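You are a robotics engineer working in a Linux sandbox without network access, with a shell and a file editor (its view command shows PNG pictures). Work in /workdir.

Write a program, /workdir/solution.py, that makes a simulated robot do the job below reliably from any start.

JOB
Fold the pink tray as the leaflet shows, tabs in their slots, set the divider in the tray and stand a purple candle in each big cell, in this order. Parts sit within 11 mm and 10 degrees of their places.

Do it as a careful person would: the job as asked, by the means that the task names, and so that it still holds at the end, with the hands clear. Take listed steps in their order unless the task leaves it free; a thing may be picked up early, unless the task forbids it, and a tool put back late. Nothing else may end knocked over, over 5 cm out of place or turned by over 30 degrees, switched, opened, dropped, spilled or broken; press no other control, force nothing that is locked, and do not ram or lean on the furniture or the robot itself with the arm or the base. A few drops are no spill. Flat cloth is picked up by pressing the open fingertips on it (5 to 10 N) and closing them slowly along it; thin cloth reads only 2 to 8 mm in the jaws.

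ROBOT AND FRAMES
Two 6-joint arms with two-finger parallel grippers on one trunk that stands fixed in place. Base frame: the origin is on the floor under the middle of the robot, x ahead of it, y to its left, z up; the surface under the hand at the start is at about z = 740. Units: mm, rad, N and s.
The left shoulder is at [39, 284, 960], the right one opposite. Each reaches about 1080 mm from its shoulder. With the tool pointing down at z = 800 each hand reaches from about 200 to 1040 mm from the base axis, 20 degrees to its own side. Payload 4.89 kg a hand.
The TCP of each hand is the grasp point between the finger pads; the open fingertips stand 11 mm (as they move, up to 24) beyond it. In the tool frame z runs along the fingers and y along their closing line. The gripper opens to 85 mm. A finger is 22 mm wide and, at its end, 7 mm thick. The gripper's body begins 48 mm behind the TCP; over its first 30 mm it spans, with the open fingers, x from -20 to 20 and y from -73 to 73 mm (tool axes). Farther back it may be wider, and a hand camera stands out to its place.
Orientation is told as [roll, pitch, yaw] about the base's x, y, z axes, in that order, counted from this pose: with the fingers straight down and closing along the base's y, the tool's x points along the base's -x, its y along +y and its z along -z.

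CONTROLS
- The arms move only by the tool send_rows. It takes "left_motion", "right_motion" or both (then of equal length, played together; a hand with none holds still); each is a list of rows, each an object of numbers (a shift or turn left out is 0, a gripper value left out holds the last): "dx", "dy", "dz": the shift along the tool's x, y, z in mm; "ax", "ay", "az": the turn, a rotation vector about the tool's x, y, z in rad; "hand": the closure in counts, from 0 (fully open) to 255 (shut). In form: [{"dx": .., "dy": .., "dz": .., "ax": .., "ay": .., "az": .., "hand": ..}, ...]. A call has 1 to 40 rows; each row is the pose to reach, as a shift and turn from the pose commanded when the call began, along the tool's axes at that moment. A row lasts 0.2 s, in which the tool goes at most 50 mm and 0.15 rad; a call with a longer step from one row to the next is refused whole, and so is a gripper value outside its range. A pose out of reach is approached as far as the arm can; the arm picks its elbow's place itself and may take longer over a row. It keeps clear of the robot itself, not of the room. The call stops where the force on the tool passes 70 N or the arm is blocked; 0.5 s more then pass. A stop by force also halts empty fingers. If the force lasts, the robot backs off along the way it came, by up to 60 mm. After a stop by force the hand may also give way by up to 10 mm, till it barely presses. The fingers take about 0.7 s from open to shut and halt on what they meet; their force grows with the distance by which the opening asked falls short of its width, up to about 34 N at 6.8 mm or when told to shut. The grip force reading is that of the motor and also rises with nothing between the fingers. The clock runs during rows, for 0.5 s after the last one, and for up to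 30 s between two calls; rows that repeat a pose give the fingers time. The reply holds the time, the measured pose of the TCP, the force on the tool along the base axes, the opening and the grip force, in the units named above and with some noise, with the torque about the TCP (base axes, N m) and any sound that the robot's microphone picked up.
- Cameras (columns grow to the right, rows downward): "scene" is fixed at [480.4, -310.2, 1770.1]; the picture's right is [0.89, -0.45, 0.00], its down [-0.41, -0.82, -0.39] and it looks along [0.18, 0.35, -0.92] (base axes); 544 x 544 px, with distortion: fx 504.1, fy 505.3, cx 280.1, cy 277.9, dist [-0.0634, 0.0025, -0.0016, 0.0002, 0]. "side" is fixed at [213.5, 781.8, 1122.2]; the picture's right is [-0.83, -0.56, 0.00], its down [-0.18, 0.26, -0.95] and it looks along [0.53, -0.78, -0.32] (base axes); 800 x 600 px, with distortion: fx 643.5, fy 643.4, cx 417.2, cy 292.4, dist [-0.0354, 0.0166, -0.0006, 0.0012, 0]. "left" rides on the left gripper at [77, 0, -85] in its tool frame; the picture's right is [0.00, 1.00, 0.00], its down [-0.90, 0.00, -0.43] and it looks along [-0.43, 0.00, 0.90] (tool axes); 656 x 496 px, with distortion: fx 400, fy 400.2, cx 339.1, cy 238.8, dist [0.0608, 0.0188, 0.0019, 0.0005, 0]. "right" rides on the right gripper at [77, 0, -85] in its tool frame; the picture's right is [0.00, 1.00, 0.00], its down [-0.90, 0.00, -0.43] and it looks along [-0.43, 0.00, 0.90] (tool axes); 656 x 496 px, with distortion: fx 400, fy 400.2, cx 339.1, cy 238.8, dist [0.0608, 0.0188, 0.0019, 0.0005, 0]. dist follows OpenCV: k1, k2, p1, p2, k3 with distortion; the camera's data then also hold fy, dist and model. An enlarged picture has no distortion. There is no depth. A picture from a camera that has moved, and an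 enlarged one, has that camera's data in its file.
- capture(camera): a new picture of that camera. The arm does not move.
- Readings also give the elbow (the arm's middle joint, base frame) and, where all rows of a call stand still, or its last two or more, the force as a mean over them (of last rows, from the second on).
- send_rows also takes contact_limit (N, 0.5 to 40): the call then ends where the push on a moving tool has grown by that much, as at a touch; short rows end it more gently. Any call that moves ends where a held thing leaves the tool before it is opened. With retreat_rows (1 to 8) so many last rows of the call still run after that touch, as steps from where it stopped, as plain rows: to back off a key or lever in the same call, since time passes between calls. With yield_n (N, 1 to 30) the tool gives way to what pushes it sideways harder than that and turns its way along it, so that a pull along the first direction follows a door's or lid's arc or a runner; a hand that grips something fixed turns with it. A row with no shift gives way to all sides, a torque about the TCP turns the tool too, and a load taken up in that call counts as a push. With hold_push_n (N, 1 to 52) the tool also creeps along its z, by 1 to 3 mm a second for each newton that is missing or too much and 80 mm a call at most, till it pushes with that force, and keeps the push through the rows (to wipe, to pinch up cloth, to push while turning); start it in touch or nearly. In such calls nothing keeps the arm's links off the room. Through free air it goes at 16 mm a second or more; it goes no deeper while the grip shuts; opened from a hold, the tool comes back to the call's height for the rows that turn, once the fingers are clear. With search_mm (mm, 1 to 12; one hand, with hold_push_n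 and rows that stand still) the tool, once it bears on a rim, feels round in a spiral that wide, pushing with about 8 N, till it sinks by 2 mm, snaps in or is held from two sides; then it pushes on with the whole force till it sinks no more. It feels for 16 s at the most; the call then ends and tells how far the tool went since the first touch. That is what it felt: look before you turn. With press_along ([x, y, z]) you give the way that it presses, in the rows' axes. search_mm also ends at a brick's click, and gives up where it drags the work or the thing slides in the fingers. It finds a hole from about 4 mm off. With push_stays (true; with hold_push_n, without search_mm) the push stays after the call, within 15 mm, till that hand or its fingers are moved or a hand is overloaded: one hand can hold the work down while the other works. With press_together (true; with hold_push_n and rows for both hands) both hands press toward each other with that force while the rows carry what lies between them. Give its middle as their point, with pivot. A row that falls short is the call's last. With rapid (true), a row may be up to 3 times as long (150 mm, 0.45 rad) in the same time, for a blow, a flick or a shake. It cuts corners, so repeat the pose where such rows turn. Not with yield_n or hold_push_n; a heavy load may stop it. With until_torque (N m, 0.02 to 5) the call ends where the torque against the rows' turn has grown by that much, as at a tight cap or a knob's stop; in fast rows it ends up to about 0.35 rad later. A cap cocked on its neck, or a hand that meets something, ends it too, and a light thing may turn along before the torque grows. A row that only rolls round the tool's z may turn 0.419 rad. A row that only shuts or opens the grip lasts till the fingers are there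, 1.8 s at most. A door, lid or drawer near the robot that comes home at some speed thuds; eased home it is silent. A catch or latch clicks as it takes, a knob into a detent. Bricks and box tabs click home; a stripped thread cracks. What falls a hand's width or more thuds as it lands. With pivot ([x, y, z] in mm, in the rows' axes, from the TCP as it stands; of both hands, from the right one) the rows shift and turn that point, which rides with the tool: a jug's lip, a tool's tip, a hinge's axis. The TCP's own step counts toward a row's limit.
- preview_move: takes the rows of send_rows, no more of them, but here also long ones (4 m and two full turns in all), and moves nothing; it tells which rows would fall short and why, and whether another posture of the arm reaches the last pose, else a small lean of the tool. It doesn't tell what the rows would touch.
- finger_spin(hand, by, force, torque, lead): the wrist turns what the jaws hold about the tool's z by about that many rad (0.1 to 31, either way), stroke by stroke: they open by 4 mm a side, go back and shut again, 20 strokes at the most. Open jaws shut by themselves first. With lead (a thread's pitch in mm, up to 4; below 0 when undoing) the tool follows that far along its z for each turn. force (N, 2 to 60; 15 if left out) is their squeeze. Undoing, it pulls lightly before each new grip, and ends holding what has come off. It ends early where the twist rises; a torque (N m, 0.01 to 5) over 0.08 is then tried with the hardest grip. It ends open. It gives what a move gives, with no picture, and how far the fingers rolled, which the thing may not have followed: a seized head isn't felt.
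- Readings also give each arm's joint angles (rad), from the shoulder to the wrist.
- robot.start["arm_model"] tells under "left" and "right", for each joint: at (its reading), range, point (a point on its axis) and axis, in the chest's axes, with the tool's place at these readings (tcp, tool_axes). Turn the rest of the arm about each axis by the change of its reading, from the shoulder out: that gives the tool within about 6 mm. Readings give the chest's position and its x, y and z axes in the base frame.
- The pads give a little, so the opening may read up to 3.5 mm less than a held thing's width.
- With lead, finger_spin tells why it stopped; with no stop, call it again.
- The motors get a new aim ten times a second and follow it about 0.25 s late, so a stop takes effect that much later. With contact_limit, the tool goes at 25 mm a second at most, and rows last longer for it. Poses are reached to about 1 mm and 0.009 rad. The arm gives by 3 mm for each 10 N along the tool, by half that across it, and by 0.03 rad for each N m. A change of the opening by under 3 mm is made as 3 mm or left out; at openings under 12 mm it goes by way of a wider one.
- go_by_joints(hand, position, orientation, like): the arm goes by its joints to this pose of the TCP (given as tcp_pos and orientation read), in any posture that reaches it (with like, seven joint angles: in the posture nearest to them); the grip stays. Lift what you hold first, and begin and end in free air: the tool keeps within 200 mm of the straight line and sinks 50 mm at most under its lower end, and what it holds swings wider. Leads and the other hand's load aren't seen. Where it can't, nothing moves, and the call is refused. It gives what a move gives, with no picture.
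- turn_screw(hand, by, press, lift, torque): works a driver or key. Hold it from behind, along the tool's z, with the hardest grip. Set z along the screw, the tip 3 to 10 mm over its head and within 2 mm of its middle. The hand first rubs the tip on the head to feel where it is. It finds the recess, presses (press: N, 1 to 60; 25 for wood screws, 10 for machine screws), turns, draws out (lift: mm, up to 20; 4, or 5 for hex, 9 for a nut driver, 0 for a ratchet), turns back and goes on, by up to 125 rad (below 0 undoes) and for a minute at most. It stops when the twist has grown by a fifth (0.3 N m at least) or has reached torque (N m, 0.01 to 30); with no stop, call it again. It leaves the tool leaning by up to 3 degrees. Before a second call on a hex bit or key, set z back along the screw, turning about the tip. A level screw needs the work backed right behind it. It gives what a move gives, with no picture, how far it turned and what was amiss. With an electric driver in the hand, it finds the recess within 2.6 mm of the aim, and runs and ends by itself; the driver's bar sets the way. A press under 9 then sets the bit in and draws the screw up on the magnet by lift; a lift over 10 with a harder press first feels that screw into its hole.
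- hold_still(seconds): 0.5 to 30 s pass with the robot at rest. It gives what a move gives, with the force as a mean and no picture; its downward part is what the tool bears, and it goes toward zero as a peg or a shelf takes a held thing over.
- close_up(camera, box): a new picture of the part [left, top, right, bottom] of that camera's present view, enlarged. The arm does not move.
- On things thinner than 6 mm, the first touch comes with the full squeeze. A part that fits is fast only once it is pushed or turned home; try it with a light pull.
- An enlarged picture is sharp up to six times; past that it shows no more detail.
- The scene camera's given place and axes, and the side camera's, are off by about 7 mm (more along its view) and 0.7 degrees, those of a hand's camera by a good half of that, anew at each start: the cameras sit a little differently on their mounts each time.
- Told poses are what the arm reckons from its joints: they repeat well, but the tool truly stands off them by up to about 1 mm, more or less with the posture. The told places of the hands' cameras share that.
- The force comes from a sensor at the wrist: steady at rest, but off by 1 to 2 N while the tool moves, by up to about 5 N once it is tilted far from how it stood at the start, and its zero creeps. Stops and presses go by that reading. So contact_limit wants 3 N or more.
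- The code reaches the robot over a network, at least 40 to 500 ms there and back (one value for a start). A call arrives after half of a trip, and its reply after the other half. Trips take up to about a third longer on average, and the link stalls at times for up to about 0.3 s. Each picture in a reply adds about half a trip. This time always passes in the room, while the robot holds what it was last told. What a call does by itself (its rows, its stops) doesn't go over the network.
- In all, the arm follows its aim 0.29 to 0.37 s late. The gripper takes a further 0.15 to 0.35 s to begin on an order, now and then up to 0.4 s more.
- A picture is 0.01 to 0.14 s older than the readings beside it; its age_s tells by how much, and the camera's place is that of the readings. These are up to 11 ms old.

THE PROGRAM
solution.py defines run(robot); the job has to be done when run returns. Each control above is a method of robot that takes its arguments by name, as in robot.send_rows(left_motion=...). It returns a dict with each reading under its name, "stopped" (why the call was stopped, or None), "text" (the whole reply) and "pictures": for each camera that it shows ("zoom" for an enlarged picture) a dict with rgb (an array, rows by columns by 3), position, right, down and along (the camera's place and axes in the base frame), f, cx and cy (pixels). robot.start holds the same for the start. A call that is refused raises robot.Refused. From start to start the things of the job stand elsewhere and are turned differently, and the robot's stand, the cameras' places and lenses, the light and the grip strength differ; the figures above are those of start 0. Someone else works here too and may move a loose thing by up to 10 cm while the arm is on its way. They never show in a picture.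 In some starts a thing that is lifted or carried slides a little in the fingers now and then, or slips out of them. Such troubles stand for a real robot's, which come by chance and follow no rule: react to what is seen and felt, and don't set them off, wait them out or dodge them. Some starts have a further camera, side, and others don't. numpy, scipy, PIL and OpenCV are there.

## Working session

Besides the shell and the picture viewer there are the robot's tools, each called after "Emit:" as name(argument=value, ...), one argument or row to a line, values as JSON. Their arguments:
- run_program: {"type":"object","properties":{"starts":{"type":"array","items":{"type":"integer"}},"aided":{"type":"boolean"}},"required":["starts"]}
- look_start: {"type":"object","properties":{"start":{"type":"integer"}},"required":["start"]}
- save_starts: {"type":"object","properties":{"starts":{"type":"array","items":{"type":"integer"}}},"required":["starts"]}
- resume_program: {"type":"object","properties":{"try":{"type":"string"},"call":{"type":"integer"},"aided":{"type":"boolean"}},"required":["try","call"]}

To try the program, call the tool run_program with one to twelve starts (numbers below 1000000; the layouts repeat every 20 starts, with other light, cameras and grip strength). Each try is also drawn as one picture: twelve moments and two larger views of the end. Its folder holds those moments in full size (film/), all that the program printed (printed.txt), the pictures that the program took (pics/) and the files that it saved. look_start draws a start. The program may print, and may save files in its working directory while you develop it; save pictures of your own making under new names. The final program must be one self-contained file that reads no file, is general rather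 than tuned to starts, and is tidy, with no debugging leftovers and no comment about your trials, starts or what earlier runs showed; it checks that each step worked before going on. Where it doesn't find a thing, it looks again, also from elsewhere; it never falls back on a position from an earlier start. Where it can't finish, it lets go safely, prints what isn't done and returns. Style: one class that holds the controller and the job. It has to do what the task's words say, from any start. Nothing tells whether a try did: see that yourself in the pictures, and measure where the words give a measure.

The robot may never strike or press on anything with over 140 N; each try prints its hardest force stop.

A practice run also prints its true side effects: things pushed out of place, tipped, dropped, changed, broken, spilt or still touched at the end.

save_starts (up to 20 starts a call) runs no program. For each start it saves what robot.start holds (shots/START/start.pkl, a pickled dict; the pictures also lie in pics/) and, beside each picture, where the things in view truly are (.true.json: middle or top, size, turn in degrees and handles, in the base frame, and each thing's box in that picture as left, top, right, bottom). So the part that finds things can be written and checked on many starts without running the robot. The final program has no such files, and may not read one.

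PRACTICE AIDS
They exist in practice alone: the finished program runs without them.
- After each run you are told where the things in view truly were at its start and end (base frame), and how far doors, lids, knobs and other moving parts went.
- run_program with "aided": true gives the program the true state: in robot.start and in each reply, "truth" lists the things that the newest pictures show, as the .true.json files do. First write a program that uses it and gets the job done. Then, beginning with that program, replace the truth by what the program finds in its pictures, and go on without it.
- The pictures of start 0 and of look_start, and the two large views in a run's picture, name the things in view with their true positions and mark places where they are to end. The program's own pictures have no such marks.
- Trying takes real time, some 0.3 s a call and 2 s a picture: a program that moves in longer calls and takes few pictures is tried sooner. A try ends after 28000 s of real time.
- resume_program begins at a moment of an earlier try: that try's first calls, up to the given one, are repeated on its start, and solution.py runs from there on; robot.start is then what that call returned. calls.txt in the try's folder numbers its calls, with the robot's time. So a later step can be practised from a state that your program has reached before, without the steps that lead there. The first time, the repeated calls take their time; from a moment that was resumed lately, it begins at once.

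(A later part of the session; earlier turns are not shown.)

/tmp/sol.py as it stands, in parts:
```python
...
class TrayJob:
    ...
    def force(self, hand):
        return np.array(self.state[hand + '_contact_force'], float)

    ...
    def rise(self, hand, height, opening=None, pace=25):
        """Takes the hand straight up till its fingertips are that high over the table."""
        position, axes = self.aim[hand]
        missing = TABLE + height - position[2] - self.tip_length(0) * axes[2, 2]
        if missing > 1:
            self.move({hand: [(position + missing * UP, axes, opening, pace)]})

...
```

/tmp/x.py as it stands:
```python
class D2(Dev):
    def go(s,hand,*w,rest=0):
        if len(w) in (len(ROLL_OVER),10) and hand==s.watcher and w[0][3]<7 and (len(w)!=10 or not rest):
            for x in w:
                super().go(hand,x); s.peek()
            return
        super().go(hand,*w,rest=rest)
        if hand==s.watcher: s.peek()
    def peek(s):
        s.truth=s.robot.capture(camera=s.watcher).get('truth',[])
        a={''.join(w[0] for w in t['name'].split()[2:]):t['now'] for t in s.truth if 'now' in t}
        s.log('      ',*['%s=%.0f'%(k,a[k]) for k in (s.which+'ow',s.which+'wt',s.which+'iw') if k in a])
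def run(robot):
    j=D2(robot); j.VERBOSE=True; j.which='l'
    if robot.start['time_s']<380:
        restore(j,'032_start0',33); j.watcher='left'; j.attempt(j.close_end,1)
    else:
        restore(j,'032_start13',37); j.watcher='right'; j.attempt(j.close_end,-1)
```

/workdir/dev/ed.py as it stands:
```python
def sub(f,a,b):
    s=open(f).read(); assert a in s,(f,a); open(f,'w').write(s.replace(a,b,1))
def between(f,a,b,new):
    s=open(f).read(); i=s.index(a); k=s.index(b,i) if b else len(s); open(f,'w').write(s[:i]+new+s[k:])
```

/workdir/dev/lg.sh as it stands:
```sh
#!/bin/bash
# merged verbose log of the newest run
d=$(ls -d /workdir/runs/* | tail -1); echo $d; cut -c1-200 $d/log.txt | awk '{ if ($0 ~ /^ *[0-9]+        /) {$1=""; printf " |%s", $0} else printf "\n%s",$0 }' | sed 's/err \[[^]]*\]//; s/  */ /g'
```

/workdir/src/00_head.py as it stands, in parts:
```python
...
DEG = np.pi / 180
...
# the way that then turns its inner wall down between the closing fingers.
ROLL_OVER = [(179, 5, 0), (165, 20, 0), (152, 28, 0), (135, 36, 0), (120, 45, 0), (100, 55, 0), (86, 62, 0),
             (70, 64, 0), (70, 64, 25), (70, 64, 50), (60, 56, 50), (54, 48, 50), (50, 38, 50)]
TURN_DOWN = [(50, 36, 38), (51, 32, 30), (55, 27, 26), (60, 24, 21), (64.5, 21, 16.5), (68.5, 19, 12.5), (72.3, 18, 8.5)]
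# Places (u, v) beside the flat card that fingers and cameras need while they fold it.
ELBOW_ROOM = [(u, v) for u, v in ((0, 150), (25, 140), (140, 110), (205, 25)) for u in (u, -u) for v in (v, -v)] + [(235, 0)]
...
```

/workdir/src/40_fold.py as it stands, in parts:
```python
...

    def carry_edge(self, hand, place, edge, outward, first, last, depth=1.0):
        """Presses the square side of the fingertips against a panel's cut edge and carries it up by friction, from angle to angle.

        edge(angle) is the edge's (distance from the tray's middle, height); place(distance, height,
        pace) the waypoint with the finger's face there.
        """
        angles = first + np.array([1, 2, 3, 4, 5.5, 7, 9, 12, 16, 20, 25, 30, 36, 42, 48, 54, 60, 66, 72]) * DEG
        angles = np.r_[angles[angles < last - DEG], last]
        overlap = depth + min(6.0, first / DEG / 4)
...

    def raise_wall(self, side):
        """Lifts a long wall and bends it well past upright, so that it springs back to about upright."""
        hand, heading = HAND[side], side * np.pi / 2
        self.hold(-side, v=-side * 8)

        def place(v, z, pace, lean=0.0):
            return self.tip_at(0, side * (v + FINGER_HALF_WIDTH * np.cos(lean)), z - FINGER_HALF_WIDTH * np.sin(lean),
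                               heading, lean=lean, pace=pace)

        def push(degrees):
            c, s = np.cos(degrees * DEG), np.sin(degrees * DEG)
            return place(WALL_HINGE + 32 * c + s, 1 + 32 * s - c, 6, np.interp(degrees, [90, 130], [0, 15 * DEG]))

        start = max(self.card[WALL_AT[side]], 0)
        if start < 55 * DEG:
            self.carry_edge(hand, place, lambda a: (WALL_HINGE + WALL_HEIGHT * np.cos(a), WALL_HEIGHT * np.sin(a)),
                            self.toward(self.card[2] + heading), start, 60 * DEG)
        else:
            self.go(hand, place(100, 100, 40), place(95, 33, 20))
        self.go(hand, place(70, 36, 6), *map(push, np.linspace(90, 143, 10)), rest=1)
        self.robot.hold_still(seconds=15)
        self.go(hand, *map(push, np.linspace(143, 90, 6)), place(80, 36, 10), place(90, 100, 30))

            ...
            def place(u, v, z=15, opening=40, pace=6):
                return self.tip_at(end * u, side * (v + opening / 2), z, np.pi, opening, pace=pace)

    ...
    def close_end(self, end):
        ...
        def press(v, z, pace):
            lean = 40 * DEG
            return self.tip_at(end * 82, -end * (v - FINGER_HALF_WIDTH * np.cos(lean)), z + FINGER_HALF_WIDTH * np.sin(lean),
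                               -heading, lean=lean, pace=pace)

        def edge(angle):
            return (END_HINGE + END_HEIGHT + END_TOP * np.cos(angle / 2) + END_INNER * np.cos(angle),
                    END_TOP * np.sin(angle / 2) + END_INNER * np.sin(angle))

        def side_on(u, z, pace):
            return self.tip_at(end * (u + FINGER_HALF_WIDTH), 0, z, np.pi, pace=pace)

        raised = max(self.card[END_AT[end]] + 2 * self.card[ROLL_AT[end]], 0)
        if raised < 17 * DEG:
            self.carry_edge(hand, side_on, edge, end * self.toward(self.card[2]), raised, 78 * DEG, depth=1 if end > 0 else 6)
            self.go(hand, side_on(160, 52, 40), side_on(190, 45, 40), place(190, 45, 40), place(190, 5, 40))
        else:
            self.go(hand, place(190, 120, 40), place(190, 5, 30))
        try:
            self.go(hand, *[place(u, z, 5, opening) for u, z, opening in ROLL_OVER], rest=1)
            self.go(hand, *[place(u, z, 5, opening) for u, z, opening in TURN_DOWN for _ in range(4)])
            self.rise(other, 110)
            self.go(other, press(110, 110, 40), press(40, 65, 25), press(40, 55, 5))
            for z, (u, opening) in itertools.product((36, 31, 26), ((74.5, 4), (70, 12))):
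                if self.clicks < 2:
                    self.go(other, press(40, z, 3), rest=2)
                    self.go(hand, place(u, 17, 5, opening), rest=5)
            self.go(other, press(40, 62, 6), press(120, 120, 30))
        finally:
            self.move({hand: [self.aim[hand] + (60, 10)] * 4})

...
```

```bash
/workdir/dev/lg.sh
```

```text
/workdir/runs/037_start0

 364 >> close_end 1
 367 r [-34.8 -0.2 69.4] F [-0.4 0.5 0.7] w0.0 clk 0
 370 r [-34.7 -0.6 13.3] F [-0.5 1. 0.6] w0.0 clk 0
 373 r [-34.6 -0.5 5.8] F [-5.8 -4.2 24. ] w0.0 clk 0
 377 l [212.9 -0.6 99.5] F [-0.2 0.5 -0.4] w0.0 clk 0 | lwt=0 liw=-0
 380 l [198.8 -1. -0.2] F [-0.3 0.4 2.9] w0.0 clk 0 | low=0 lwt=0 liw=-0
 383 l [193.5 -0.3 0.1] F [11.7 0.1 -0.1] w0.0 clk 0 | low=-0 lwt=0 liw=0
 387 l [190. -0.2 17.7] F [10.7 0.8 2.4] w0.0 clk 0 | low=-0 lwt=10 liw=12
 388 l [188.1 -0.3 20.9] F [9. 0.8 2.8] w0.0 clk 0 | low=-0 lwt=13 liw=15
 390 l [185.8 -0.2 24.6] F [ 8.2 -0.4 2.6] w0.0 clk 0 | low=-0 lwt=14 liw=20
 391 l [183.4 -0.3 28.9] F [6.5 0.9 3. ] w0.0 clk 0 | low=-0 lwt=14 liw=26
 393 l [180. -0.2 32.4] F [5.3 1.2 2.4] w0.0 clk 0 | low=-0 lwt=14 liw=32
 394 l [176.2 -0.3 35.4] F [4.4 0.6 2.8] w0.0 clk 0 | low=-0 lwt=13 liw=39
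 396 l [172.4 -0.4 38.2] F [3.3 0.7 1.7] w0.0 clk 0 | low=-0 lwt=13 liw=46
 398 l [168.6 -0.5 40.6] F [2.6 1.3 1.5] w0.0 clk 0 | low=-0 lwt=13 liw=52
 399 l [163.2 -0.5 42.8] F [ 1.7 -0.2 0.4] w0.0 clk 0 | low=0 lwt=12 liw=58
 401 l [159.7 -0.5 44.8] F [ 1.4 0.8 -0.2] w0.0 clk 0 | low=1 lwt=12 liw=64
 402 l [154.4 -0.7 45.9] F [1.2 0.7 0.1] w0.0 clk 0 | low=1 lwt=11 liw=70
 407 l [196.3 -0.8 5.2] F [ 0.2 -0.1 -0.2] w0.0 clk 0 | low=0 lwt=0 liw=35
 409 l [185.1 -0.5 5.6] F [1.4 0.3 0. ] w0.0 clk 0 | low=-0 lwt=1 liw=39
 411 l [171.5 -0.5 19.5] F [ 1.6 -0.2 -0.8] w0.0 clk 0 | low=3 lwt=6 liw=54
 413 l [158.2 -0.4 28.3] F [ 1.1 0.3 -0.5] w0.0 clk 0 | low=6 lwt=9 liw=65
 415 l [141.6 -0.2 36. ] F [ 1.9 0.4 -0.3] w0.0 clk 0 | low=14 lwt=12 liw=77
 418 l [127.1 -0.1 45. ] F [ 1.5 -0.4 0.1] w0.0 clk 0 | low=28 lwt=11 liw=82
 420 l [106.9 -0.4 55.3] F [1.5 0.2 0.6] w0.0 clk 0 | low=45 lwt=10 liw=86
 422 l [92.7 -0.3 62.2] F [1.4 0.4 0.5] w0.0 clk 0 | low=55 lwt=9 liw=83
 424 l [76.7 -0.2 64.5] F [1.2 0.6 0. ] w0.0 clk 0 | low=66 lwt=8 liw=82
 426 l [89.1 -0.2 64.4] F [ 0.3 -0.4 0.1] w24.8 clk 0 | low=63 lwt=9 liw=85
 428 l [101.5 -0.5 64.2] F [ 0.2 0.9 -0.1] w50.0 clk 0 | low=59 lwt=9 liw=89
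 430 l [91.8 -0.4 56.2] F [0.7 0.6 0.2] w50.0 clk 0 | low=67 lwt=9 liw=96
 432 l [85.6 -0.5 49.6] F [-0. -0.3 3.2] w50.0 clk 0 | low=73 lwt=9 liw=101
 434 l [79.5 -0.5 44.1] F [-6.8 0.4 13.7] w51.6 clk 0 | low=82 lwt=8 liw=102
 442 l [83.4 -0.2 18.1] F [-0.5 -1.6 0. ] w7.6 clk 0 | low=90 lwt=50 liw=126
 445 r [-35.6 0.3 108.5] F [-1. -0.4 0.2] w0.0 clk 0
 449 r [ 82.1 -31.5 61.1] F [ 0.8 -0.6 1.6] w0.0 clk 0
 452 r [ 82.6 -31.2 56. ] F [-4.5 -2.9 30.2] w0.0 clk 0
 454 l [84.4 0.5 18.1] F [4.7 1.3 2.2] w6.8 clk 2 | low=90 lwt=89 liw=92
 457 r [ 81.7 -111.5 126.7] F [0.5 0.1 0.9] w0.0 clk 2
 460 l [84.1 0. 23.4] F [ 0.1 0.1 -0.1] w60.0 clk 2
```

Emit:
resume_program(
  try="032_start13",
  call=166,
  aided=true,
)

```text
start 13: the program ran to its end; ended at 526 s after 90 calls; force stops 0; side effects: market tray left inner is still touched; picture: runs/038_start13/film.png
truly, at the start (base frame, mm): pink tray middle [698.0, 264.0, 741.0], turned -85.0 degrees; card divider middle [577.0, -66.0, 762.0], turned 43.0 degrees; blossom candle middle [751.0, -76.0, 773.0], turned 26.0 degrees; blossom candle middle [690.0, -183.0, 773.0], turned -40.0 degrees; blossom candle middle [807.0, -199.0, 759.0], turned -103.0 degrees; pink tray front wall middle [619.0, 256.0, 741.0], turned to -0.0 degrees (shut 90.0, open 0.0); pink tray back wall middle [777.0, 271.0, 741.0], turned to -0.0 degrees (shut 90.0, open 0.0); pink tray left outer wall middle [688.0, 373.0, 741.0], turned to 0.0 degrees (shut 90.0, open 0.0); pink tray right outer wall middle [708.0, 155.0, 741.0], turned to 0.0 degrees (shut 90.0, open 0.0); pink tray left front ear middle [610.0, 364.0, 741.0], turned to -0.0 degrees (shut 90.0, open 0.0); pink tray right front ear middle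 [631.0, 149.0, 741.0], turned to -0.0 degrees (shut 90.0, open 0.0); pink tray left wall top middle [685.0, 399.0, 741.0], turned to -0.0 degrees (shut 90.0, open 0.0); pink tray right wall top middle [711.0, 129.0, 741.0], turned to -0.0 degrees (shut 90.0, open 0.0); pink tray left back ear middle [766.0, 378.0, 741.0], turned to 0.0 degrees (shut 90.0, open 0.0); pink tray right back ear middle [786.0, 164.0, 741.0], turned to -0.0 degrees (shut 90.0, open 0.0); candle board middle [684.0, -103.0, 746.0], turned -103.0 degrees
truly, at the end (base frame, mm): pink tray middle [595.0, 182.0, 741.0], turned 0.0 degrees; card divider middle [577.0, -66.0, 762.0], turned 43.0 degrees; blossom candle middle [751.0, -76.0, 773.0], turned 26.0 degrees; blossom candle middle [690.0, -183.0, 773.0], turned -40.0 degrees; blossom candle middle [807.0, -199.0, 759.0], turned -103.0 degrees; pink tray left wall top middle [505.0, 182.0, 790.0], turned to 49.2 degrees (shut 90.0, open 0.0); pink tray left inner wall middle [526.0, 182.0, 779.0], turned to 80.3 degrees (shut 90.0, open 0.0); pink tray left outer wall middle [506.0, 182.0, 764.0], turned to 83.1 degrees (shut 90.0, open 0.0); pink tray left front ear middle [511.0, 150.0, 762.0], turned to 89.3 degrees (shut 90.0, open 0.0); pink tray left back ear middle [511.0, 213.0, 763.0], turned to 89.3 degrees (shut 90.0, open 0.0); pink tray front wall middle [595.0, 126.0, 765.0], turned to 91.5 degrees (shut 90.0, open 0.0); pink tray back wall middle [595.0, 237.0, 765.0], turned to 90.9 degrees (shut 90.0, open 0.0); pink tray right inner wall middle [676.0, 182.0, 765.0], turned to 84.6 degrees (shut 90.0, open 0.0); pink tray right wall top middle [679.0, 182.0, 788.0], turned to 94.5 degrees (shut 90.0, open 0.0);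 pink tray right outer wall middle [681.0, 182.0, 765.0], turned to 89.4 degrees (shut 90.0, open 0.0); pink tray right back ear middle [678.0, 213.0, 763.0], turned to 89.5 degrees (shut 90.0, open 0.0)
truly, parts that move: pink tray front wall turns from 90 (shut) to 0 (open) degrees: -0 at the start, -0 to 91.6 on the way, 91.5 at the end; pink tray back wall turns from 90 (shut) to 0 (open) degrees: -0 at the start, -0 to 91.9 on the way, 90.9 at the end; pink tray left outer wall turns from 90 (shut) to 0 (open) degrees: 0 at the start, -0.1 to 90.5 on the way, 83.1 at the end; pink tray right outer wall turns from 90 (shut) to 0 (open) degrees: 0 at the start, 0 to 89.5 on the way, 89.4 at the end; pink tray left front ear turns from 90 (shut) to 0 (open) degrees: -0 at the start, -0 to 89.9 on the way, 89.3 at the end; pink tray right front ear turns from 90 (shut) to 0 (open) degrees: -0 at the start, -0 to -0 on the way, -0 at the end; pink tray left wall top turns from 90 (shut) to 0 (open) degrees: -0 at the start, -2.3 to 89.8 on the way, 49.2 at the end; pink tray right wall top turns from 90 (shut) to 0 (open) degrees: -0 at the start, -0 to 94.9 on the way, 94.5 at the end
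```

```bash
/workdir/dev/lg.sh
```

```text
/workdir/runs/038_start13

 411 >> close_end -1
 414 l [34.7 -0.4 69.8] F [0.9 0.2 0.2] w0.0 clk 0
 418 l [33.9 -0.7 14.7] F [0.8 0.4 0.2] w0.0 clk 0
 420 l [34.3 -0.7 5.4] F [-6.1 0.7 25.9] w0.0 clk 0
 424 r [-214. 0.2 100.3] F [0.5 0.2 0.5] w0.0 clk 0 | low=0 lwt=-0 liw=-0
 428 r [-199.7 -0.1 -5.3] F [-0. 0.1 0.7] w0.0 clk 0 | low=0 lwt=-0 liw=-0
 430 r [-192.7 -0.2 -6. ] F [-6.1 -0.8 0.5] w0.0 clk 0 | low=1 lwt=-1 liw=-2
 432 r [-191.7 -0.1 -6.1] F [-8.3 0.2 1. ] w0.0 clk 0 | low=1 lwt=-1 liw=-2
 433 r [-190.8 -0.1 -6.3] F [-9.5 -0. 0.5] w0.0 clk 0 | low=1 lwt=-2 liw=-2
 435 r [-189.9 -0.1 -6. ] F [-10.7 0.2 0.1] w0.0 clk 0 | low=2 lwt=-2 liw=-2
 438 r [-187.9 -0. 10.7] F [-12.7 -0. 1.6] w0.0 clk 0 | low=12 lwt=-2 liw=-2
 439 r [-184.2 0.1 14.7] F [-8.7 0.1 3. ] w0.0 clk 0 | low=-0 lwt=12 liw=13
 441 r [-182.1 -0.1 18.7] F [-5. 0.1 2. ] w0.0 clk 0 | low=-0 lwt=15 liw=15
 442 r [-180.6 -0.2 22.1] F [-4. -0.8 1.4] w0.0 clk 0 | low=0 lwt=18 liw=16
 443 r [-177.8 -0.1 26.7] F [-3.2 0.7 1.1] w0.0 clk 0 | low=1 lwt=21 liw=18
 444 r [-175.8 -0.3 29.7] F [-2.9 0.2 1. ] w0.0 clk 0 | low=1 lwt=24 liw=19
 446 r [-173.1 0. 33.1] F [-2.1 -0.9 1. ] w0.0 clk 0 | low=3 lwt=26 liw=20
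 447 r [-169.4 -0.2 36. ] F [-1.8 0.5 1.3] w0.0 clk 0 | low=2 lwt=30 liw=22
 448 r [-165.2 -0.4 38.2] F [-1.9 0.5 1.3] w0.0 clk 0 | low=3 lwt=34 liw=23
 449 r [-160.2 -0.2 39.8] F [-1.1 -0.4 1.2] w0.0 clk 0 | low=3 lwt=40 liw=24
 450 r [-155.9 -0.1 41.6] F [-1.4 -0.6 1.1] w0.0 clk 0 | low=5 lwt=44 liw=24
 455 r [-197.2 -0.3 6. ] F [ 0.7 -0.4 0.7] w0.0 clk 0 | low=0 lwt=18 liw=9
 456 r [-186.5 -0.6 5.1] F [ 0.5 -0.5 0.5] w0.0 clk 0 | low=0 lwt=18 liw=9
 458 r [-172.6 -0.1 20.5] F [-1.3 0.1 1.1] w0.0 clk 0 | low=-0 lwt=34 liw=18
 460 r [-159.6 -0.1 29.1] F [-1. -0. 0.9] w0.0 clk 0 | low=2 lwt=45 liw=23
 462 r [-142.6 -0.3 36.3] F [-1.3 -0.3 0.7] w0.0 clk 0 | low=8 lwt=59 liw=23
 464 r [-127.9 -0.2 45.3] F [-0.9 0.1 0.6] w0.0 clk 0 | low=20 lwt=65 liw=22
 466 r [-107.6 0.3 55.2] F [-1. 0.1 0.6] w0.0 clk 0 | low=37 lwt=70 liw=20
 468 r [-93.3 -0.1 62.5] F [-0.4 -0.3 1.2] w0.0 clk 0 | low=46 lwt=70 liw=19
 470 r [-77.5 0.2 64.5] F [-0.4 0.2 0.8] w0.0 clk 0 | low=58 lwt=71 liw=19
 471 r [-89.6 0.2 64.3] F [0.5 0. 1.3] w24.7 clk 0 | low=56 lwt=74 liw=19
 473 r [-102.1 -0.1 64.3] F [0.6 0.1 1.5] w49.9 clk 0 | low=53 lwt=76 liw=19
 474 r [-92.1 0.1 56.1] F [-0.4 0.1 1.4] w49.7 clk 0 | low=59 lwt=86 liw=19
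 476 r [-85.4 -0. 50.4] F [-0.3 -0.7 4.8] w50.7 clk 0 | low=61 lwt=90 liw=21
 478 r [-79.1 0.2 45. ] F [ 4.8 0.3 11. ] w53.3 clk 0 | low=62 lwt=65 liw=51
 485 r [-74. 0.6 42. ] F [12.2 -6.4 43.1] w29.9 clk 0 | low=80 lwt=7 liw=110
 488 l [ 32.5 -1.1 109.9] F [ 0.6 0.3 -0.4] w0.0 clk 0
 493 l [-82.1 31.2 62. ] F [ 0.7 0.4 -0.3] w0.0 clk 0
 495 l [-80.9 31.3 55.8] F [-1.6 -3.1 37.1] w0.0 clk 0
 497 r [-75.4 1.6 38.5] F [ 9.8 -2.6 37.8] w29.1 clk 0 | low=81 lwt=7 liw=116
 499 l [-79.9 31.7 55.5] F [ 0.3 -2.1 35.4] w0.0 clk 0
 502 r [-83. -0.1 20.1] F [-2.2 -0.5 6. ] w18.7 clk 0 | low=90 lwt=56 liw=123
 504 l [-81.4 32.3 44. ] F [ 0.6 0.4 17.6] w0.0 clk 0
 506 r [-82.9 0.4 19.3] F [-2.2 -0.4 6. ] w19.2 clk 0 | low=90 lwt=66 liw=114
 508 l [-80.5 32.5 43.7] F [ 2.9 0.9 16.6] w0.0 clk 0
 510 r [-83.2 0.3 19.2] F [-2.9 1.3 5.1] w19.2 clk 0 | low=90 lwt=72 liw=108
 513 l [-80.6 32.5 41.7] F [ 1.7 1. 25.1] w0.0 clk 0
 515 r [-83.6 0.2 17.9] F [-1.2 -0.2 3.5] w20.3 clk 0 | low=90 lwt=84 liw=96
 516 l [-80.3 32.4 41.5] F [ 2.1 0.5 24.4] w0.0 clk 0
 518 r [-83.6 0.2 17.9] F [-1.2 -0.1 3.6] w20.3 clk 0 | low=90 lwt=85 liw=96
 522 l [-82. 111.7 126.9] F [ 0.5 0.7 -0.6] w0.0 clk 0
 526 r [-82. 1. 27.7] F [ 0.3 -0.2 0.9] w59.5 clk 0
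```

```bash
cd /workdir; cat > /tmp/e.py <<'E'
import sys; sys.path.insert(0,'/workdir/dev')
from ed import *
between('src/00_head.py',"ROLL_OVER = [","TURN_DOWN =",'''ROLL_OVER = [(179, 4, 0), (165, 12, 0), (150, 20, 0), (136, 26, 0), (124.5, 39, 0), (113, 48, 0), (100, 53.5, 0), (86, 55, 0),
             (72, 54, 0), (70, 54, 28), (68, 53, 55), (60, 44, 55), (54, 37, 50)]
''')
sub('src/40_fold.py',"place(190, 5, 40))","place(190, 4, 40))")
sub('src/40_fold.py',"place(190, 5, 30))","place(190, 4, 30))")
E
python /tmp/e.py; sed -i 's/in (len(ROLL_OVER),10) and/==len(ROLL_OVER) and/' /tmp/x.py; dev/mk.sh dev/dbg.py /tmp/x.py
```

```text
(no output)
```

Emit:
resume_program(
  try="032_start13",
  call=166,
  aided=true,
)

```text
start 13: the program ran to its end; ended at 513 s after 72 calls; force stops 0; side effects: market tray left inner is still touched; picture: runs/039_start13/film.png
truly, at the start (base frame, mm): pink tray middle [698.0, 264.0, 741.0], turned -85.0 degrees; card divider middle [577.0, -66.0, 762.0], turned 43.0 degrees; blossom candle middle [751.0, -76.0, 773.0], turned 26.0 degrees; blossom candle middle [690.0, -183.0, 773.0], turned -40.0 degrees; blossom candle middle [807.0, -199.0, 759.0], turned -103.0 degrees; pink tray front wall middle [619.0, 256.0, 741.0], turned to -0.0 degrees (shut 90.0, open 0.0); pink tray back wall middle [777.0, 271.0, 741.0], turned to -0.0 degrees (shut 90.0, open 0.0); pink tray left outer wall middle [688.0, 373.0, 741.0], turned to 0.0 degrees (shut 90.0, open 0.0); pink tray right outer wall middle [708.0, 155.0, 741.0], turned to 0.0 degrees (shut 90.0, open 0.0); pink tray left front ear middle [610.0, 364.0, 741.0], turned to -0.0 degrees (shut 90.0, open 0.0); pink tray right front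 ear middle [631.0, 149.0, 741.0], turned to -0.0 degrees (shut 90.0, open 0.0); pink tray left wall top middle [685.0, 399.0, 741.0], turned to -0.0 degrees (shut 90.0, open 0.0); pink tray right wall top middle [711.0, 129.0, 741.0], turned to -0.0 degrees (shut 90.0, open 0.0); pink tray left back ear middle [766.0, 378.0, 741.0], turned to 0.0 degrees (shut 90.0, open 0.0); pink tray right back ear middle [786.0, 164.0, 741.0], turned to -0.0 degrees (shut 90.0, open 0.0); candle board middle [684.0, -103.0, 746.0], turned -103.0 degrees
truly, at the end (base frame, mm): pink tray middle [590.0, 182.0, 741.0], turned 0.0 degrees; card divider middle [577.0, -66.0, 762.0], turned 43.0 degrees; blossom candle middle [751.0, -76.0, 773.0], turned 26.0 degrees; blossom candle middle [690.0, -183.0, 773.0], turned -40.0 degrees; blossom candle middle [807.0, -199.0, 759.0], turned -103.0 degrees; pink tray left wall top middle [504.0, 182.0, 788.0], turned to 84.3 degrees (shut 90.0, open 0.0); pink tray left inner wall middle [525.0, 182.0, 775.0], turned to 45.9 degrees (shut 90.0, open 0.0); pink tray left outer wall middle [503.0, 182.0, 765.0], turned to 86.4 degrees (shut 90.0, open 0.0); pink tray left front ear middle [507.0, 149.0, 764.0], turned to 89.2 degrees (shut 90.0, open 0.0); pink tray left back ear middle [507.0, 215.0, 764.0], turned to 89.2 degrees (shut 90.0, open 0.0); pink tray front wall middle [590.0, 125.0, 765.0], turned to 87.5 degrees (shut 90.0, open 0.0); pink tray back wall middle [591.0, 239.0, 765.0], turned to 87.6 degrees (shut 90.0, open 0.0); pink tray right inner wall middle [671.0, 182.0, 765.0], turned to 84.4 degrees (shut 90.0, open 0.0); pink tray right wall top middle [674.0, 182.0, 788.0], turned to 94.7 degrees (shut 90.0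, open 0.0); pink tray right outer wall middle [676.0, 182.0, 765.0], turned to 89.4 degrees (shut 90.0, open 0.0); pink tray right back ear middle [674.0, 215.0, 764.0], turned to 89.5 degrees (shut 90.0, open 0.0)
truly, parts that move: pink tray front wall turns from 90 (shut) to 0 (open) degrees: -0 at the start, -0 to 87.5 on the way, 87.5 at the end; pink tray back wall turns from 90 (shut) to 0 (open) degrees: -0 at the start, -0 to 87.6 on the way, 87.6 at the end; pink tray left outer wall turns from 90 (shut) to 0 (open) degrees: 0 at the start, -0.1 to 90.5 on the way, 86.4 at the end; pink tray right outer wall turns from 90 (shut) to 0 (open) degrees: 0 at the start, 0 to 89.4 on the way, 89.4 at the end; pink tray left front ear turns from 90 (shut) to 0 (open) degrees: -0 at the start, -0 to 90 on the way, 89.2 at the end; pink tray right front ear turns from 90 (shut) to 0 (open) degrees: -0 at the start, -0 to -0 on the way, -0 at the end; pink tray left wall top turns from 90 (shut) to 0 (open) degrees: -0 at the start, -2.6 to 104.1 on the way, 84.3 at the end; pink tray right wall top turns from 90 (shut) to 0 (open) degrees: -0 at the start, -0 to 94.9 on the way, 94.7 at the end
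```

```bash
/workdir/dev/lg.sh
```

```text
/workdir/runs/039_start13

 411 >> close_end -1
 413 l [34.7 -0.6 69.9] F [0.7 0.5 0.5] w0.0 clk 0
 417 l [35. -0.3 13.8] F [ 0.8 -0.1 0.7] w0.0 clk 0
 420 l [34.1 -0.7 5.4] F [-6.3 1. 26.9] w0.0 clk 0
 424 r [-214. -0.5 101. ] F [ 0.4 -0.2 0.4] w0.0 clk 0 | low=0 lwt=-0 liw=-0
 428 r [-199.7 -0.1 -5.2] F [-0. 0.1 0.5] w0.0 clk 0 | low=0 lwt=-0 liw=-0
 430 r [-192.8 -0.1 -6. ] F [-6.1 -0.5 0.8] w0.0 clk 0 | low=1 lwt=-1 liw=-2
 432 r [-191.4 -0.2 -6.2] F [-7.2 -0. 0.6] w0.0 clk 0 | low=1 lwt=-2 liw=-2
 433 r [-190.5 -0.4 -6.5] F [-9.7 -0.2 0.2] w0.0 clk 0 | low=2 lwt=-2 liw=-2
 435 r [-189.1 -0.1 -5.5] F [-9.9 -0.8 0. ] w0.0 clk 0 | low=2 lwt=-3 liw=-3
 438 r [-186.4 -0.1 10. ] F [-13.2 -0.3 1.8] w0.0 clk 0 | low=11 lwt=-2 liw=-2
 441 r [-155. -0.3 41.6] F [-0.9 -0.1 1.2] w0.0 clk 0 | low=5 lwt=49 liw=18
 445 r [-197.6 0.1 4.4] F [ 0.3 -0.1 0.5] w0.0 clk 0 | low=0 lwt=21 liw=5
 447 r [-186.2 -0.5 4.6] F [0.2 0. 0.5] w0.0 clk 0 | low=0 lwt=21 liw=5
 449 r [-172.4 -0.3 13. ] F [-2. -0. 1.4] w0.0 clk 0 | low=-0 lwt=38 liw=13
 451 r [-157.5 -0. 20.3] F [-1. 0.6 1.5] w0.0 clk 0 | low=1 lwt=53 liw=18
 452 r [-143.4 0.2 26.6] F [-0.8 -0.6 0.6] w0.0 clk 0 | low=5 lwt=66 liw=18
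 454 r [-132.1 0.3 39.1] F [-1.4 -0.7 0. ] w0.0 clk 0 | low=20 lwt=66 liw=15
 456 r [-120.2 -0. 48.5] F [-0.9 -0.9 0.6] w0.0 clk 0 | low=34 lwt=65 liw=14
 458 r [-107.5 0.2 54.1] F [-0.9 -0.3 0.5] w0.0 clk 0 | low=47 lwt=64 liw=14
 460 r [-93.5 0. 55.6] F [-0.9 -0.5 1.8] w0.0 clk 0 | low=60 lwt=68 liw=14
 461 r [-79.8 -0.1 54.4] F [-0.4 -1. 2.1] w0.0 clk 0 | low=73 lwt=74 liw=14
 463 r [-91.2 0.2 54.7] F [ 0.4 -0.3 2.2] w28.1 clk 0 | low=77 lwt=73 liw=13
 464 r [-102.5 -0.2 54.1] F [ 0.4 -0.5 2.3] w55.1 clk 0 | low=79 lwt=75 liw=12
 466 r [-94.7 -0.2 45.2] F [0.3 0.6 2.9] w55.1 clk 0 | low=88 lwt=99 liw=13
 468 r [-85.8 0.1 37.7] F [ 0.6 -0.6 3.5] w50.4 clk 0 | low=90 lwt=104 liw=19
 476 r [-76.7 0.2 24.9] F [15.4 -0.7 11.2] w13.5 clk 0 | low=89 lwt=101 liw=61
 478 l [ 32.3 -1.6 110.6] F [ 0.9 0.1 -0.2] w0.0 clk 0
 482 l [-82.9 31.6 63.2] F [ 0.4 0.7 -0.5] w0.0 clk 0
 484 l [-83.3 31.6 54.3] F [-5.9 -1.1 32.4] w0.0 clk 0
 486 r [-82.1 1.5 24.9] F [ 4.5 0.2 14.7] w13.3 clk 0 | low=89 lwt=100 liw=62
 488 l [-83.2 31.6 54.3] F [-5.8 -1.4 32.7] w0.0 clk 0
 491 r [-81.2 -0.5 17.4] F [ 5.6 -0.2 0.3] w16.1 clk 0 | low=89 lwt=100 liw=62
 492 l [-83. 31.6 54.2] F [-9. -2.7 45.4] w0.0 clk 0
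 495 r [-81.2 -0.5 17.4] F [7. 1.2 0.3] w16.1 clk 0 | low=89 lwt=100 liw=62
 496 l [-83. 31.7 54.2] F [-9.3 -2.7 45.6] w0.0 clk 0
 499 r [-81.2 -0.5 17.5] F [ 4.7 -0.8 0.4] w16.1 clk 0 | low=89 lwt=100 liw=62
 501 l [-83.2 31.7 53.9] F [-12.2 -3.7 60.4] w0.0 clk 0
 503 r [-81.2 -0.5 17.5] F [ 8.7 -1.3 0.1] w16.1 clk 0 | low=89 lwt=100 liw=62
 505 l [-83.1 31.7 53.9] F [-12.2 -3.8 60.3] w0.0 clk 0
 507 r [-81.2 -0.5 17.6] F [ 5.6 -0.3 0. ] w16.1 clk 0 | low=89 lwt=100 liw=62
 511 l [-82.6 112. 127.6] F [ 0.9 0.4 -1.1] w0.0 clk 0
 513 r [-83.5 0.5 21.8] F [ 0.2 -0.3 1.1] w59.5 clk 0
```

```bash
cd /workdir; cat > /tmp/e.py <<'E'
import sys; sys.path.insert(0,'/workdir/dev')
from ed import *
between('src/00_head.py',"TURN_DOWN =","# Places (u, v)",'''TURN_DOWN = [(50, 32, 40), (49, 22, 33), (49, 6, 32), (56, 6, 25), (62, 6, 19), (67, 6, 14), (72.3, 6, 8.5)]
''')
f='src/40_fold.py'
between(f,"    def carry_edge(","    def raise_wall",'''    def carry_edge(self, hand, place, edge, outward, first, last, overhangs=False):
        """Presses the square side of the fingertips against a panel's cut edge and carries it up by friction.

        edge(angle) is the edge's (distance from the tray's middle, height); place(distance, height,
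        pace) the waypoint with the fingers' side there. Where the edge overhangs the table, the
        fingers go lower and push only lightly, lest the card buckle downward.
        """
        angles = first + np.array([1, 2, 3, 4, 5.5, 7, 9, 12, 16, 20, 25, 30, 36, 42, 48, 54, 60, 66, 72]) * DEG
        angles = np.r_[angles[angles < last - DEG], last]
        depth, pushes = (7, [4]) if overhangs else (1, [12, 15, 18])
        overlap = depth + min(6.0, first / DEG / 4)

        def against(angle, bite, pace=6):
            distance, height = edge(angle)
            eased = np.interp(angle, [25 * DEG, 55 * DEG], [0, push / 8])
            return place(distance - bite + eased, max(height - overlap, -depth), pace)

        self.go(hand, place(edge(first)[0] + 20, 100, 40))
        for push in pushes:
            self.go(hand, place(edge(first)[0] + 7, edge(first)[1] + 10, 30), against(first, -6, 3), rest=1)
            free, bite = self.force(hand) @ outward, push / 3.4
            if first > 25 * DEG:
                return self.go(hand, *[against(angle, bite) for angle in angles])
            for _ in range(5):
                self.go(hand, against(first, bite, 2), rest=2)
                missing = push - (self.force(hand) @ outward - free)
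                if abs(missing) < 2:
                    break
                bite += np.clip(missing / 2.6, -2, 2)
            self.go(hand, *[against(angle, bite) for angle in angles[:10]], rest=1)
            if overhangs or self.force(hand) @ outward - free > 2.5:
                return self.go(hand, *[against(angle, bite) for angle in angles[10:]])
        raise RuntimeError('the edge slipped off the finger')

''')
sub(f,"depth=1 if end > 0 else 6)","overhangs=end < 0)")
between(f,"            self.rise(other, 110)\n","        finally:",'''            self.go(hand, place(74.5, 6, 5, 4), rest=5)
            if self.clicks < 2:
                self.go(hand, place(70, 6, 5, 12), rest=5)
                self.rise(other, 110)
                self.go(other, press(110, 110, 40), press(40, 65, 25), press(40, 55, 5))
                for z, (u, opening) in itertools.product((36, 31, 26), ((74.5, 4), (70, 12))):
                    if self.clicks < 2:
                        self.go(other, press(40, z, 3), rest=2)
                        self.go(hand, place(u, 6, 5, opening), rest=5)
                self.go(other, press(40, 62, 6), press(120, 120, 30))
''')
E
python /tmp/e.py; python - <<'E'
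s=open('/tmp/x.py').read()
s=s.replace("            return\n","            return\n        if len(w)==4*len(TURN_DOWN):\n            for x in w[::4]:\n                super().go(hand,x,rest=2); s.peek()\n            return\n",1).replace("if len(w) ==len(ROLL_OVER)","if 0 and len(w) ==len(ROLL_OVER)")
open('/tmp/x.py','w').write(s)
E
cat /tmp/x.py | head -5; dev/mk.sh dev/dbg.py /tmp/x.py
```

```text
class D2(Dev):
    def go(s,hand,*w,rest=0):
        if 0 and len(w) ==len(ROLL_OVER) and hand==s.watcher and w[0][3]<7 and (len(w)!=10 or not rest):
            for x in w:
                super().go(hand,x); s.peek()
```

Emit:
resume_program(
  try="032_start13",
  call=166,
  aided=true,
)

```text
start 13: the program ran to its end; ended at 493 s after 49 calls; force stops 0; side effects: none; picture: runs/040_start13/film.png
truly, at the start (base frame, mm): pink tray middle [698.0, 264.0, 741.0], turned -85.0 degrees; card divider middle [577.0, -66.0, 762.0], turned 43.0 degrees; blossom candle middle [751.0, -76.0, 773.0], turned 26.0 degrees; blossom candle middle [690.0, -183.0, 773.0], turned -40.0 degrees; blossom candle middle [807.0, -199.0, 759.0], turned -103.0 degrees; pink tray front wall middle [619.0, 256.0, 741.0], turned to -0.0 degrees (shut 90.0, open 0.0); pink tray back wall middle [777.0, 271.0, 741.0], turned to -0.0 degrees (shut 90.0, open 0.0); pink tray left outer wall middle [688.0, 373.0, 741.0], turned to 0.0 degrees (shut 90.0, open 0.0); pink tray right outer wall middle [708.0, 155.0, 741.0], turned to 0.0 degrees (shut 90.0, open 0.0); pink tray left front ear middle [610.0, 364.0, 741.0], turned to -0.0 degrees (shut 90.0, open 0.0); pink tray right front ear middle [631.0, 149.0, 741.0], turned to -0.0 degrees (shut 90.0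, open 0.0); pink tray left wall top middle [685.0, 399.0, 741.0], turned to -0.0 degrees (shut 90.0, open 0.0); pink tray right wall top middle [711.0, 129.0, 741.0], turned to -0.0 degrees (shut 90.0, open 0.0); pink tray left back ear middle [766.0, 378.0, 741.0], turned to 0.0 degrees (shut 90.0, open 0.0); pink tray right back ear middle [786.0, 164.0, 741.0], turned to -0.0 degrees (shut 90.0, open 0.0); candle board middle [684.0, -103.0, 746.0], turned -103.0 degrees
truly, at the end (base frame, mm): pink tray middle [594.0, 196.0, 741.0], turned 10.0 degrees; card divider middle [577.0, -66.0, 762.0], turned 43.0 degrees; blossom candle middle [751.0, -76.0, 773.0], turned 26.0 degrees; blossom candle middle [690.0, -183.0, 773.0], turned -40.0 degrees; blossom candle middle [807.0, -199.0, 759.0], turned -103.0 degrees; pink tray left inner wall middle [515.0, 181.0, 765.0], turned to 88.3 degrees (shut 90.0, open 0.0); pink tray left outer wall middle [510.0, 180.0, 765.0], turned to 89.4 degrees (shut 90.0, open 0.0); pink tray left wall top middle [512.0, 181.0, 788.0], turned to 90.8 degrees (shut 90.0, open 0.0); pink tray left front ear middle [518.0, 149.0, 763.0], turned to 89.5 degrees (shut 90.0, open 0.0); pink tray left back ear middle [506.0, 212.0, 763.0], turned to 89.5 degrees (shut 90.0, open 0.0); pink tray front wall middle [604.0, 140.0, 765.0], turned to 89.2 degrees (shut 90.0, open 0.0); pink tray back wall middle [584.0, 251.0, 765.0], turned to 89.2 degrees (shut 90.0, open 0.0); pink tray right inner wall middle [674.0, 210.0, 765.0], turned to 84.4 degrees (shut 90.0, open 0.0); pink tray right wall top middle [677.0, 211.0, 788.0], turned to 94.7 degrees (shut 90.0, open 0.0); pink tray right outer wall middle [679.0, 211.0, 765.0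], turned to 89.4 degrees (shut 90.0, open 0.0); pink tray right back ear middle [671.0, 242.0, 763.0], turned to 89.5 degrees (shut 90.0, open 0.0)
truly, parts that move: pink tray front wall turns from 90 (shut) to 0 (open) degrees: -0 at the start, -0 to 89.2 on the way, 89.2 at the end; pink tray back wall turns from 90 (shut) to 0 (open) degrees: -0 at the start, -0 to 89.2 on the way, 89.2 at the end; pink tray left outer wall turns from 90 (shut) to 0 (open) degrees: 0 at the start, -0.1 to 90.8 on the way, 89.4 at the end; pink tray right outer wall turns from 90 (shut) to 0 (open) degrees: 0 at the start, 0 to 89.4 on the way, 89.4 at the end; pink tray left front ear turns from 90 (shut) to 0 (open) degrees: -0 at the start, -0 to 90.2 on the way, 89.5 at the end; pink tray right front ear turns from 90 (shut) to 0 (open) degrees: -0 at the start, -0 to -0 on the way, -0 at the end; pink tray left wall top turns from 90 (shut) to 0 (open) degrees: -0 at the start, -0.2 to 92.3 on the way, 90.8 at the end; pink tray right wall top turns from 90 (shut) to 0 (open) degrees: -0 at the start, -0 to 94.9 on the way, 94.7 at the end
```

```bash
/workdir/dev/lg.sh
```

```text
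/workdir/runs/040_start13

 411 >> close_end -1
 414 l [34.7 -0.4 69.8] F [0.9 0.2 0.2] w0.0 clk 0
 418 l [33.9 -0.7 14.7] F [0.8 0.4 0.2] w0.0 clk 0
 420 l [34.3 -0.7 5.4] F [-6.1 0.7 25.9] w0.0 clk 0
 424 r [-213.8 -0.3 100.6] F [0.1 0.1 0.4] w0.0 clk 0 | low=0 lwt=-0 liw=-0
 428 r [-200.3 -0.2 -6.4] F [0.1 0. 0.7] w0.0 clk 0 | low=0 lwt=-0 liw=-0
 430 r [-193.3 -0.4 -6. ] F [-1.7 -1. 0.3] w0.0 clk 0 | low=0 lwt=-0 liw=-0
 431 r [-193. 0.2 -6.7] F [-2.7 0.2 0.3] w0.0 clk 0 | low=0 lwt=-0 liw=-1
 435 r [-190.7 0.2 10. ] F [-4.8 -0.9 0.9] w0.0 clk 0 | low=2 lwt=8 liw=8
 438 r [-155.6 -0.1 40.4] F [-0.8 -0.3 0.9] w0.0 clk 0 | low=5 lwt=18 liw=56
 442 r [-197.5 0.1 4.9] F [ 0.2 -0.5 0.6] w0.0 clk 0 | low=0 lwt=6 liw=26
 453 r [-85.8 -0.3 37.3] F [ 0.3 -0.3 1.8] w49.9 clk 0 | low=88 lwt=16 liw=110
 456 r [-77.6 0. 32.4] F [ 1.8 -1.8 1.9] w40.8 clk 0 | low=84 lwt=14 liw=115
 458 r [-73.3 0.1 21.7] F [0.6 0.2 1.3] w32.8 clk 0 | low=88 lwt=14 liw=126
 460 r [-73.1 0.5 5.9] F [1.5 0.3 0. ] w33.3 clk 0 | low=89 lwt=13 liw=132
 461 r [-76.1 -0. 5.2] F [ 3.3 -0.4 -1.4] w25.5 clk 0 | low=91 lwt=14 liw=142
 463 r [-77.9 -0.1 4.5] F [ 5.3 -0.4 -2.9] w19.5 clk 0 | low=91 lwt=25 liw=138
 464 r [-81.2 -0.2 4.6] F [ 4.2 -0.7 -1.8] w14.3 clk 0 | low=91 lwt=40 liw=133
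 466 r [-83.7 -0.3 4.6] F [ 5.3 0.4 -2.6] w9.6 clk 0 | low=91 lwt=51 liw=129
 469 r [-82.2 0.4 5.3] F [7.8 1.3 0.7] w6.5 clk 0 | low=90 lwt=54 liw=125
 472 r [-83.6 0.5 5.6] F [ 1.9 -0.9 0.8] w12.5 clk 0 | low=91 lwt=50 liw=127
 474 l [ 32.8 -1.2 110.1] F [0.8 0.5 0.4] w0.0 clk 0
 478 l [-83. 31.5 62.7] F [ 0.8 0.7 -0.8] w0.0 clk 0
 481 l [-81. 32.6 50.2] F [4.6 1.7 1.7] w0.0 clk 0
 484 r [-86. 0.6 5.6] F [-5.6 -1.1 1.1] w8.3 clk 0 | low=90 lwt=78 liw=103
 485 l [-80.6 32.5 49.4] F [ 5. 1.5 14.6] w0.0 clk 0
 488 r [-84.6 0.3 5.5] F [-2.4 -0.8 0.7] w12.0 clk 2 | low=90 lwt=92 liw=88
 491 l [-82.8 111.8 127.6] F [ 0.7 0.6 -1. ] w0.0 clk 2
 493 r [-84. 0.3 10.7] F [ 0.5 -0.2 0.3] w60.1 clk 2
```

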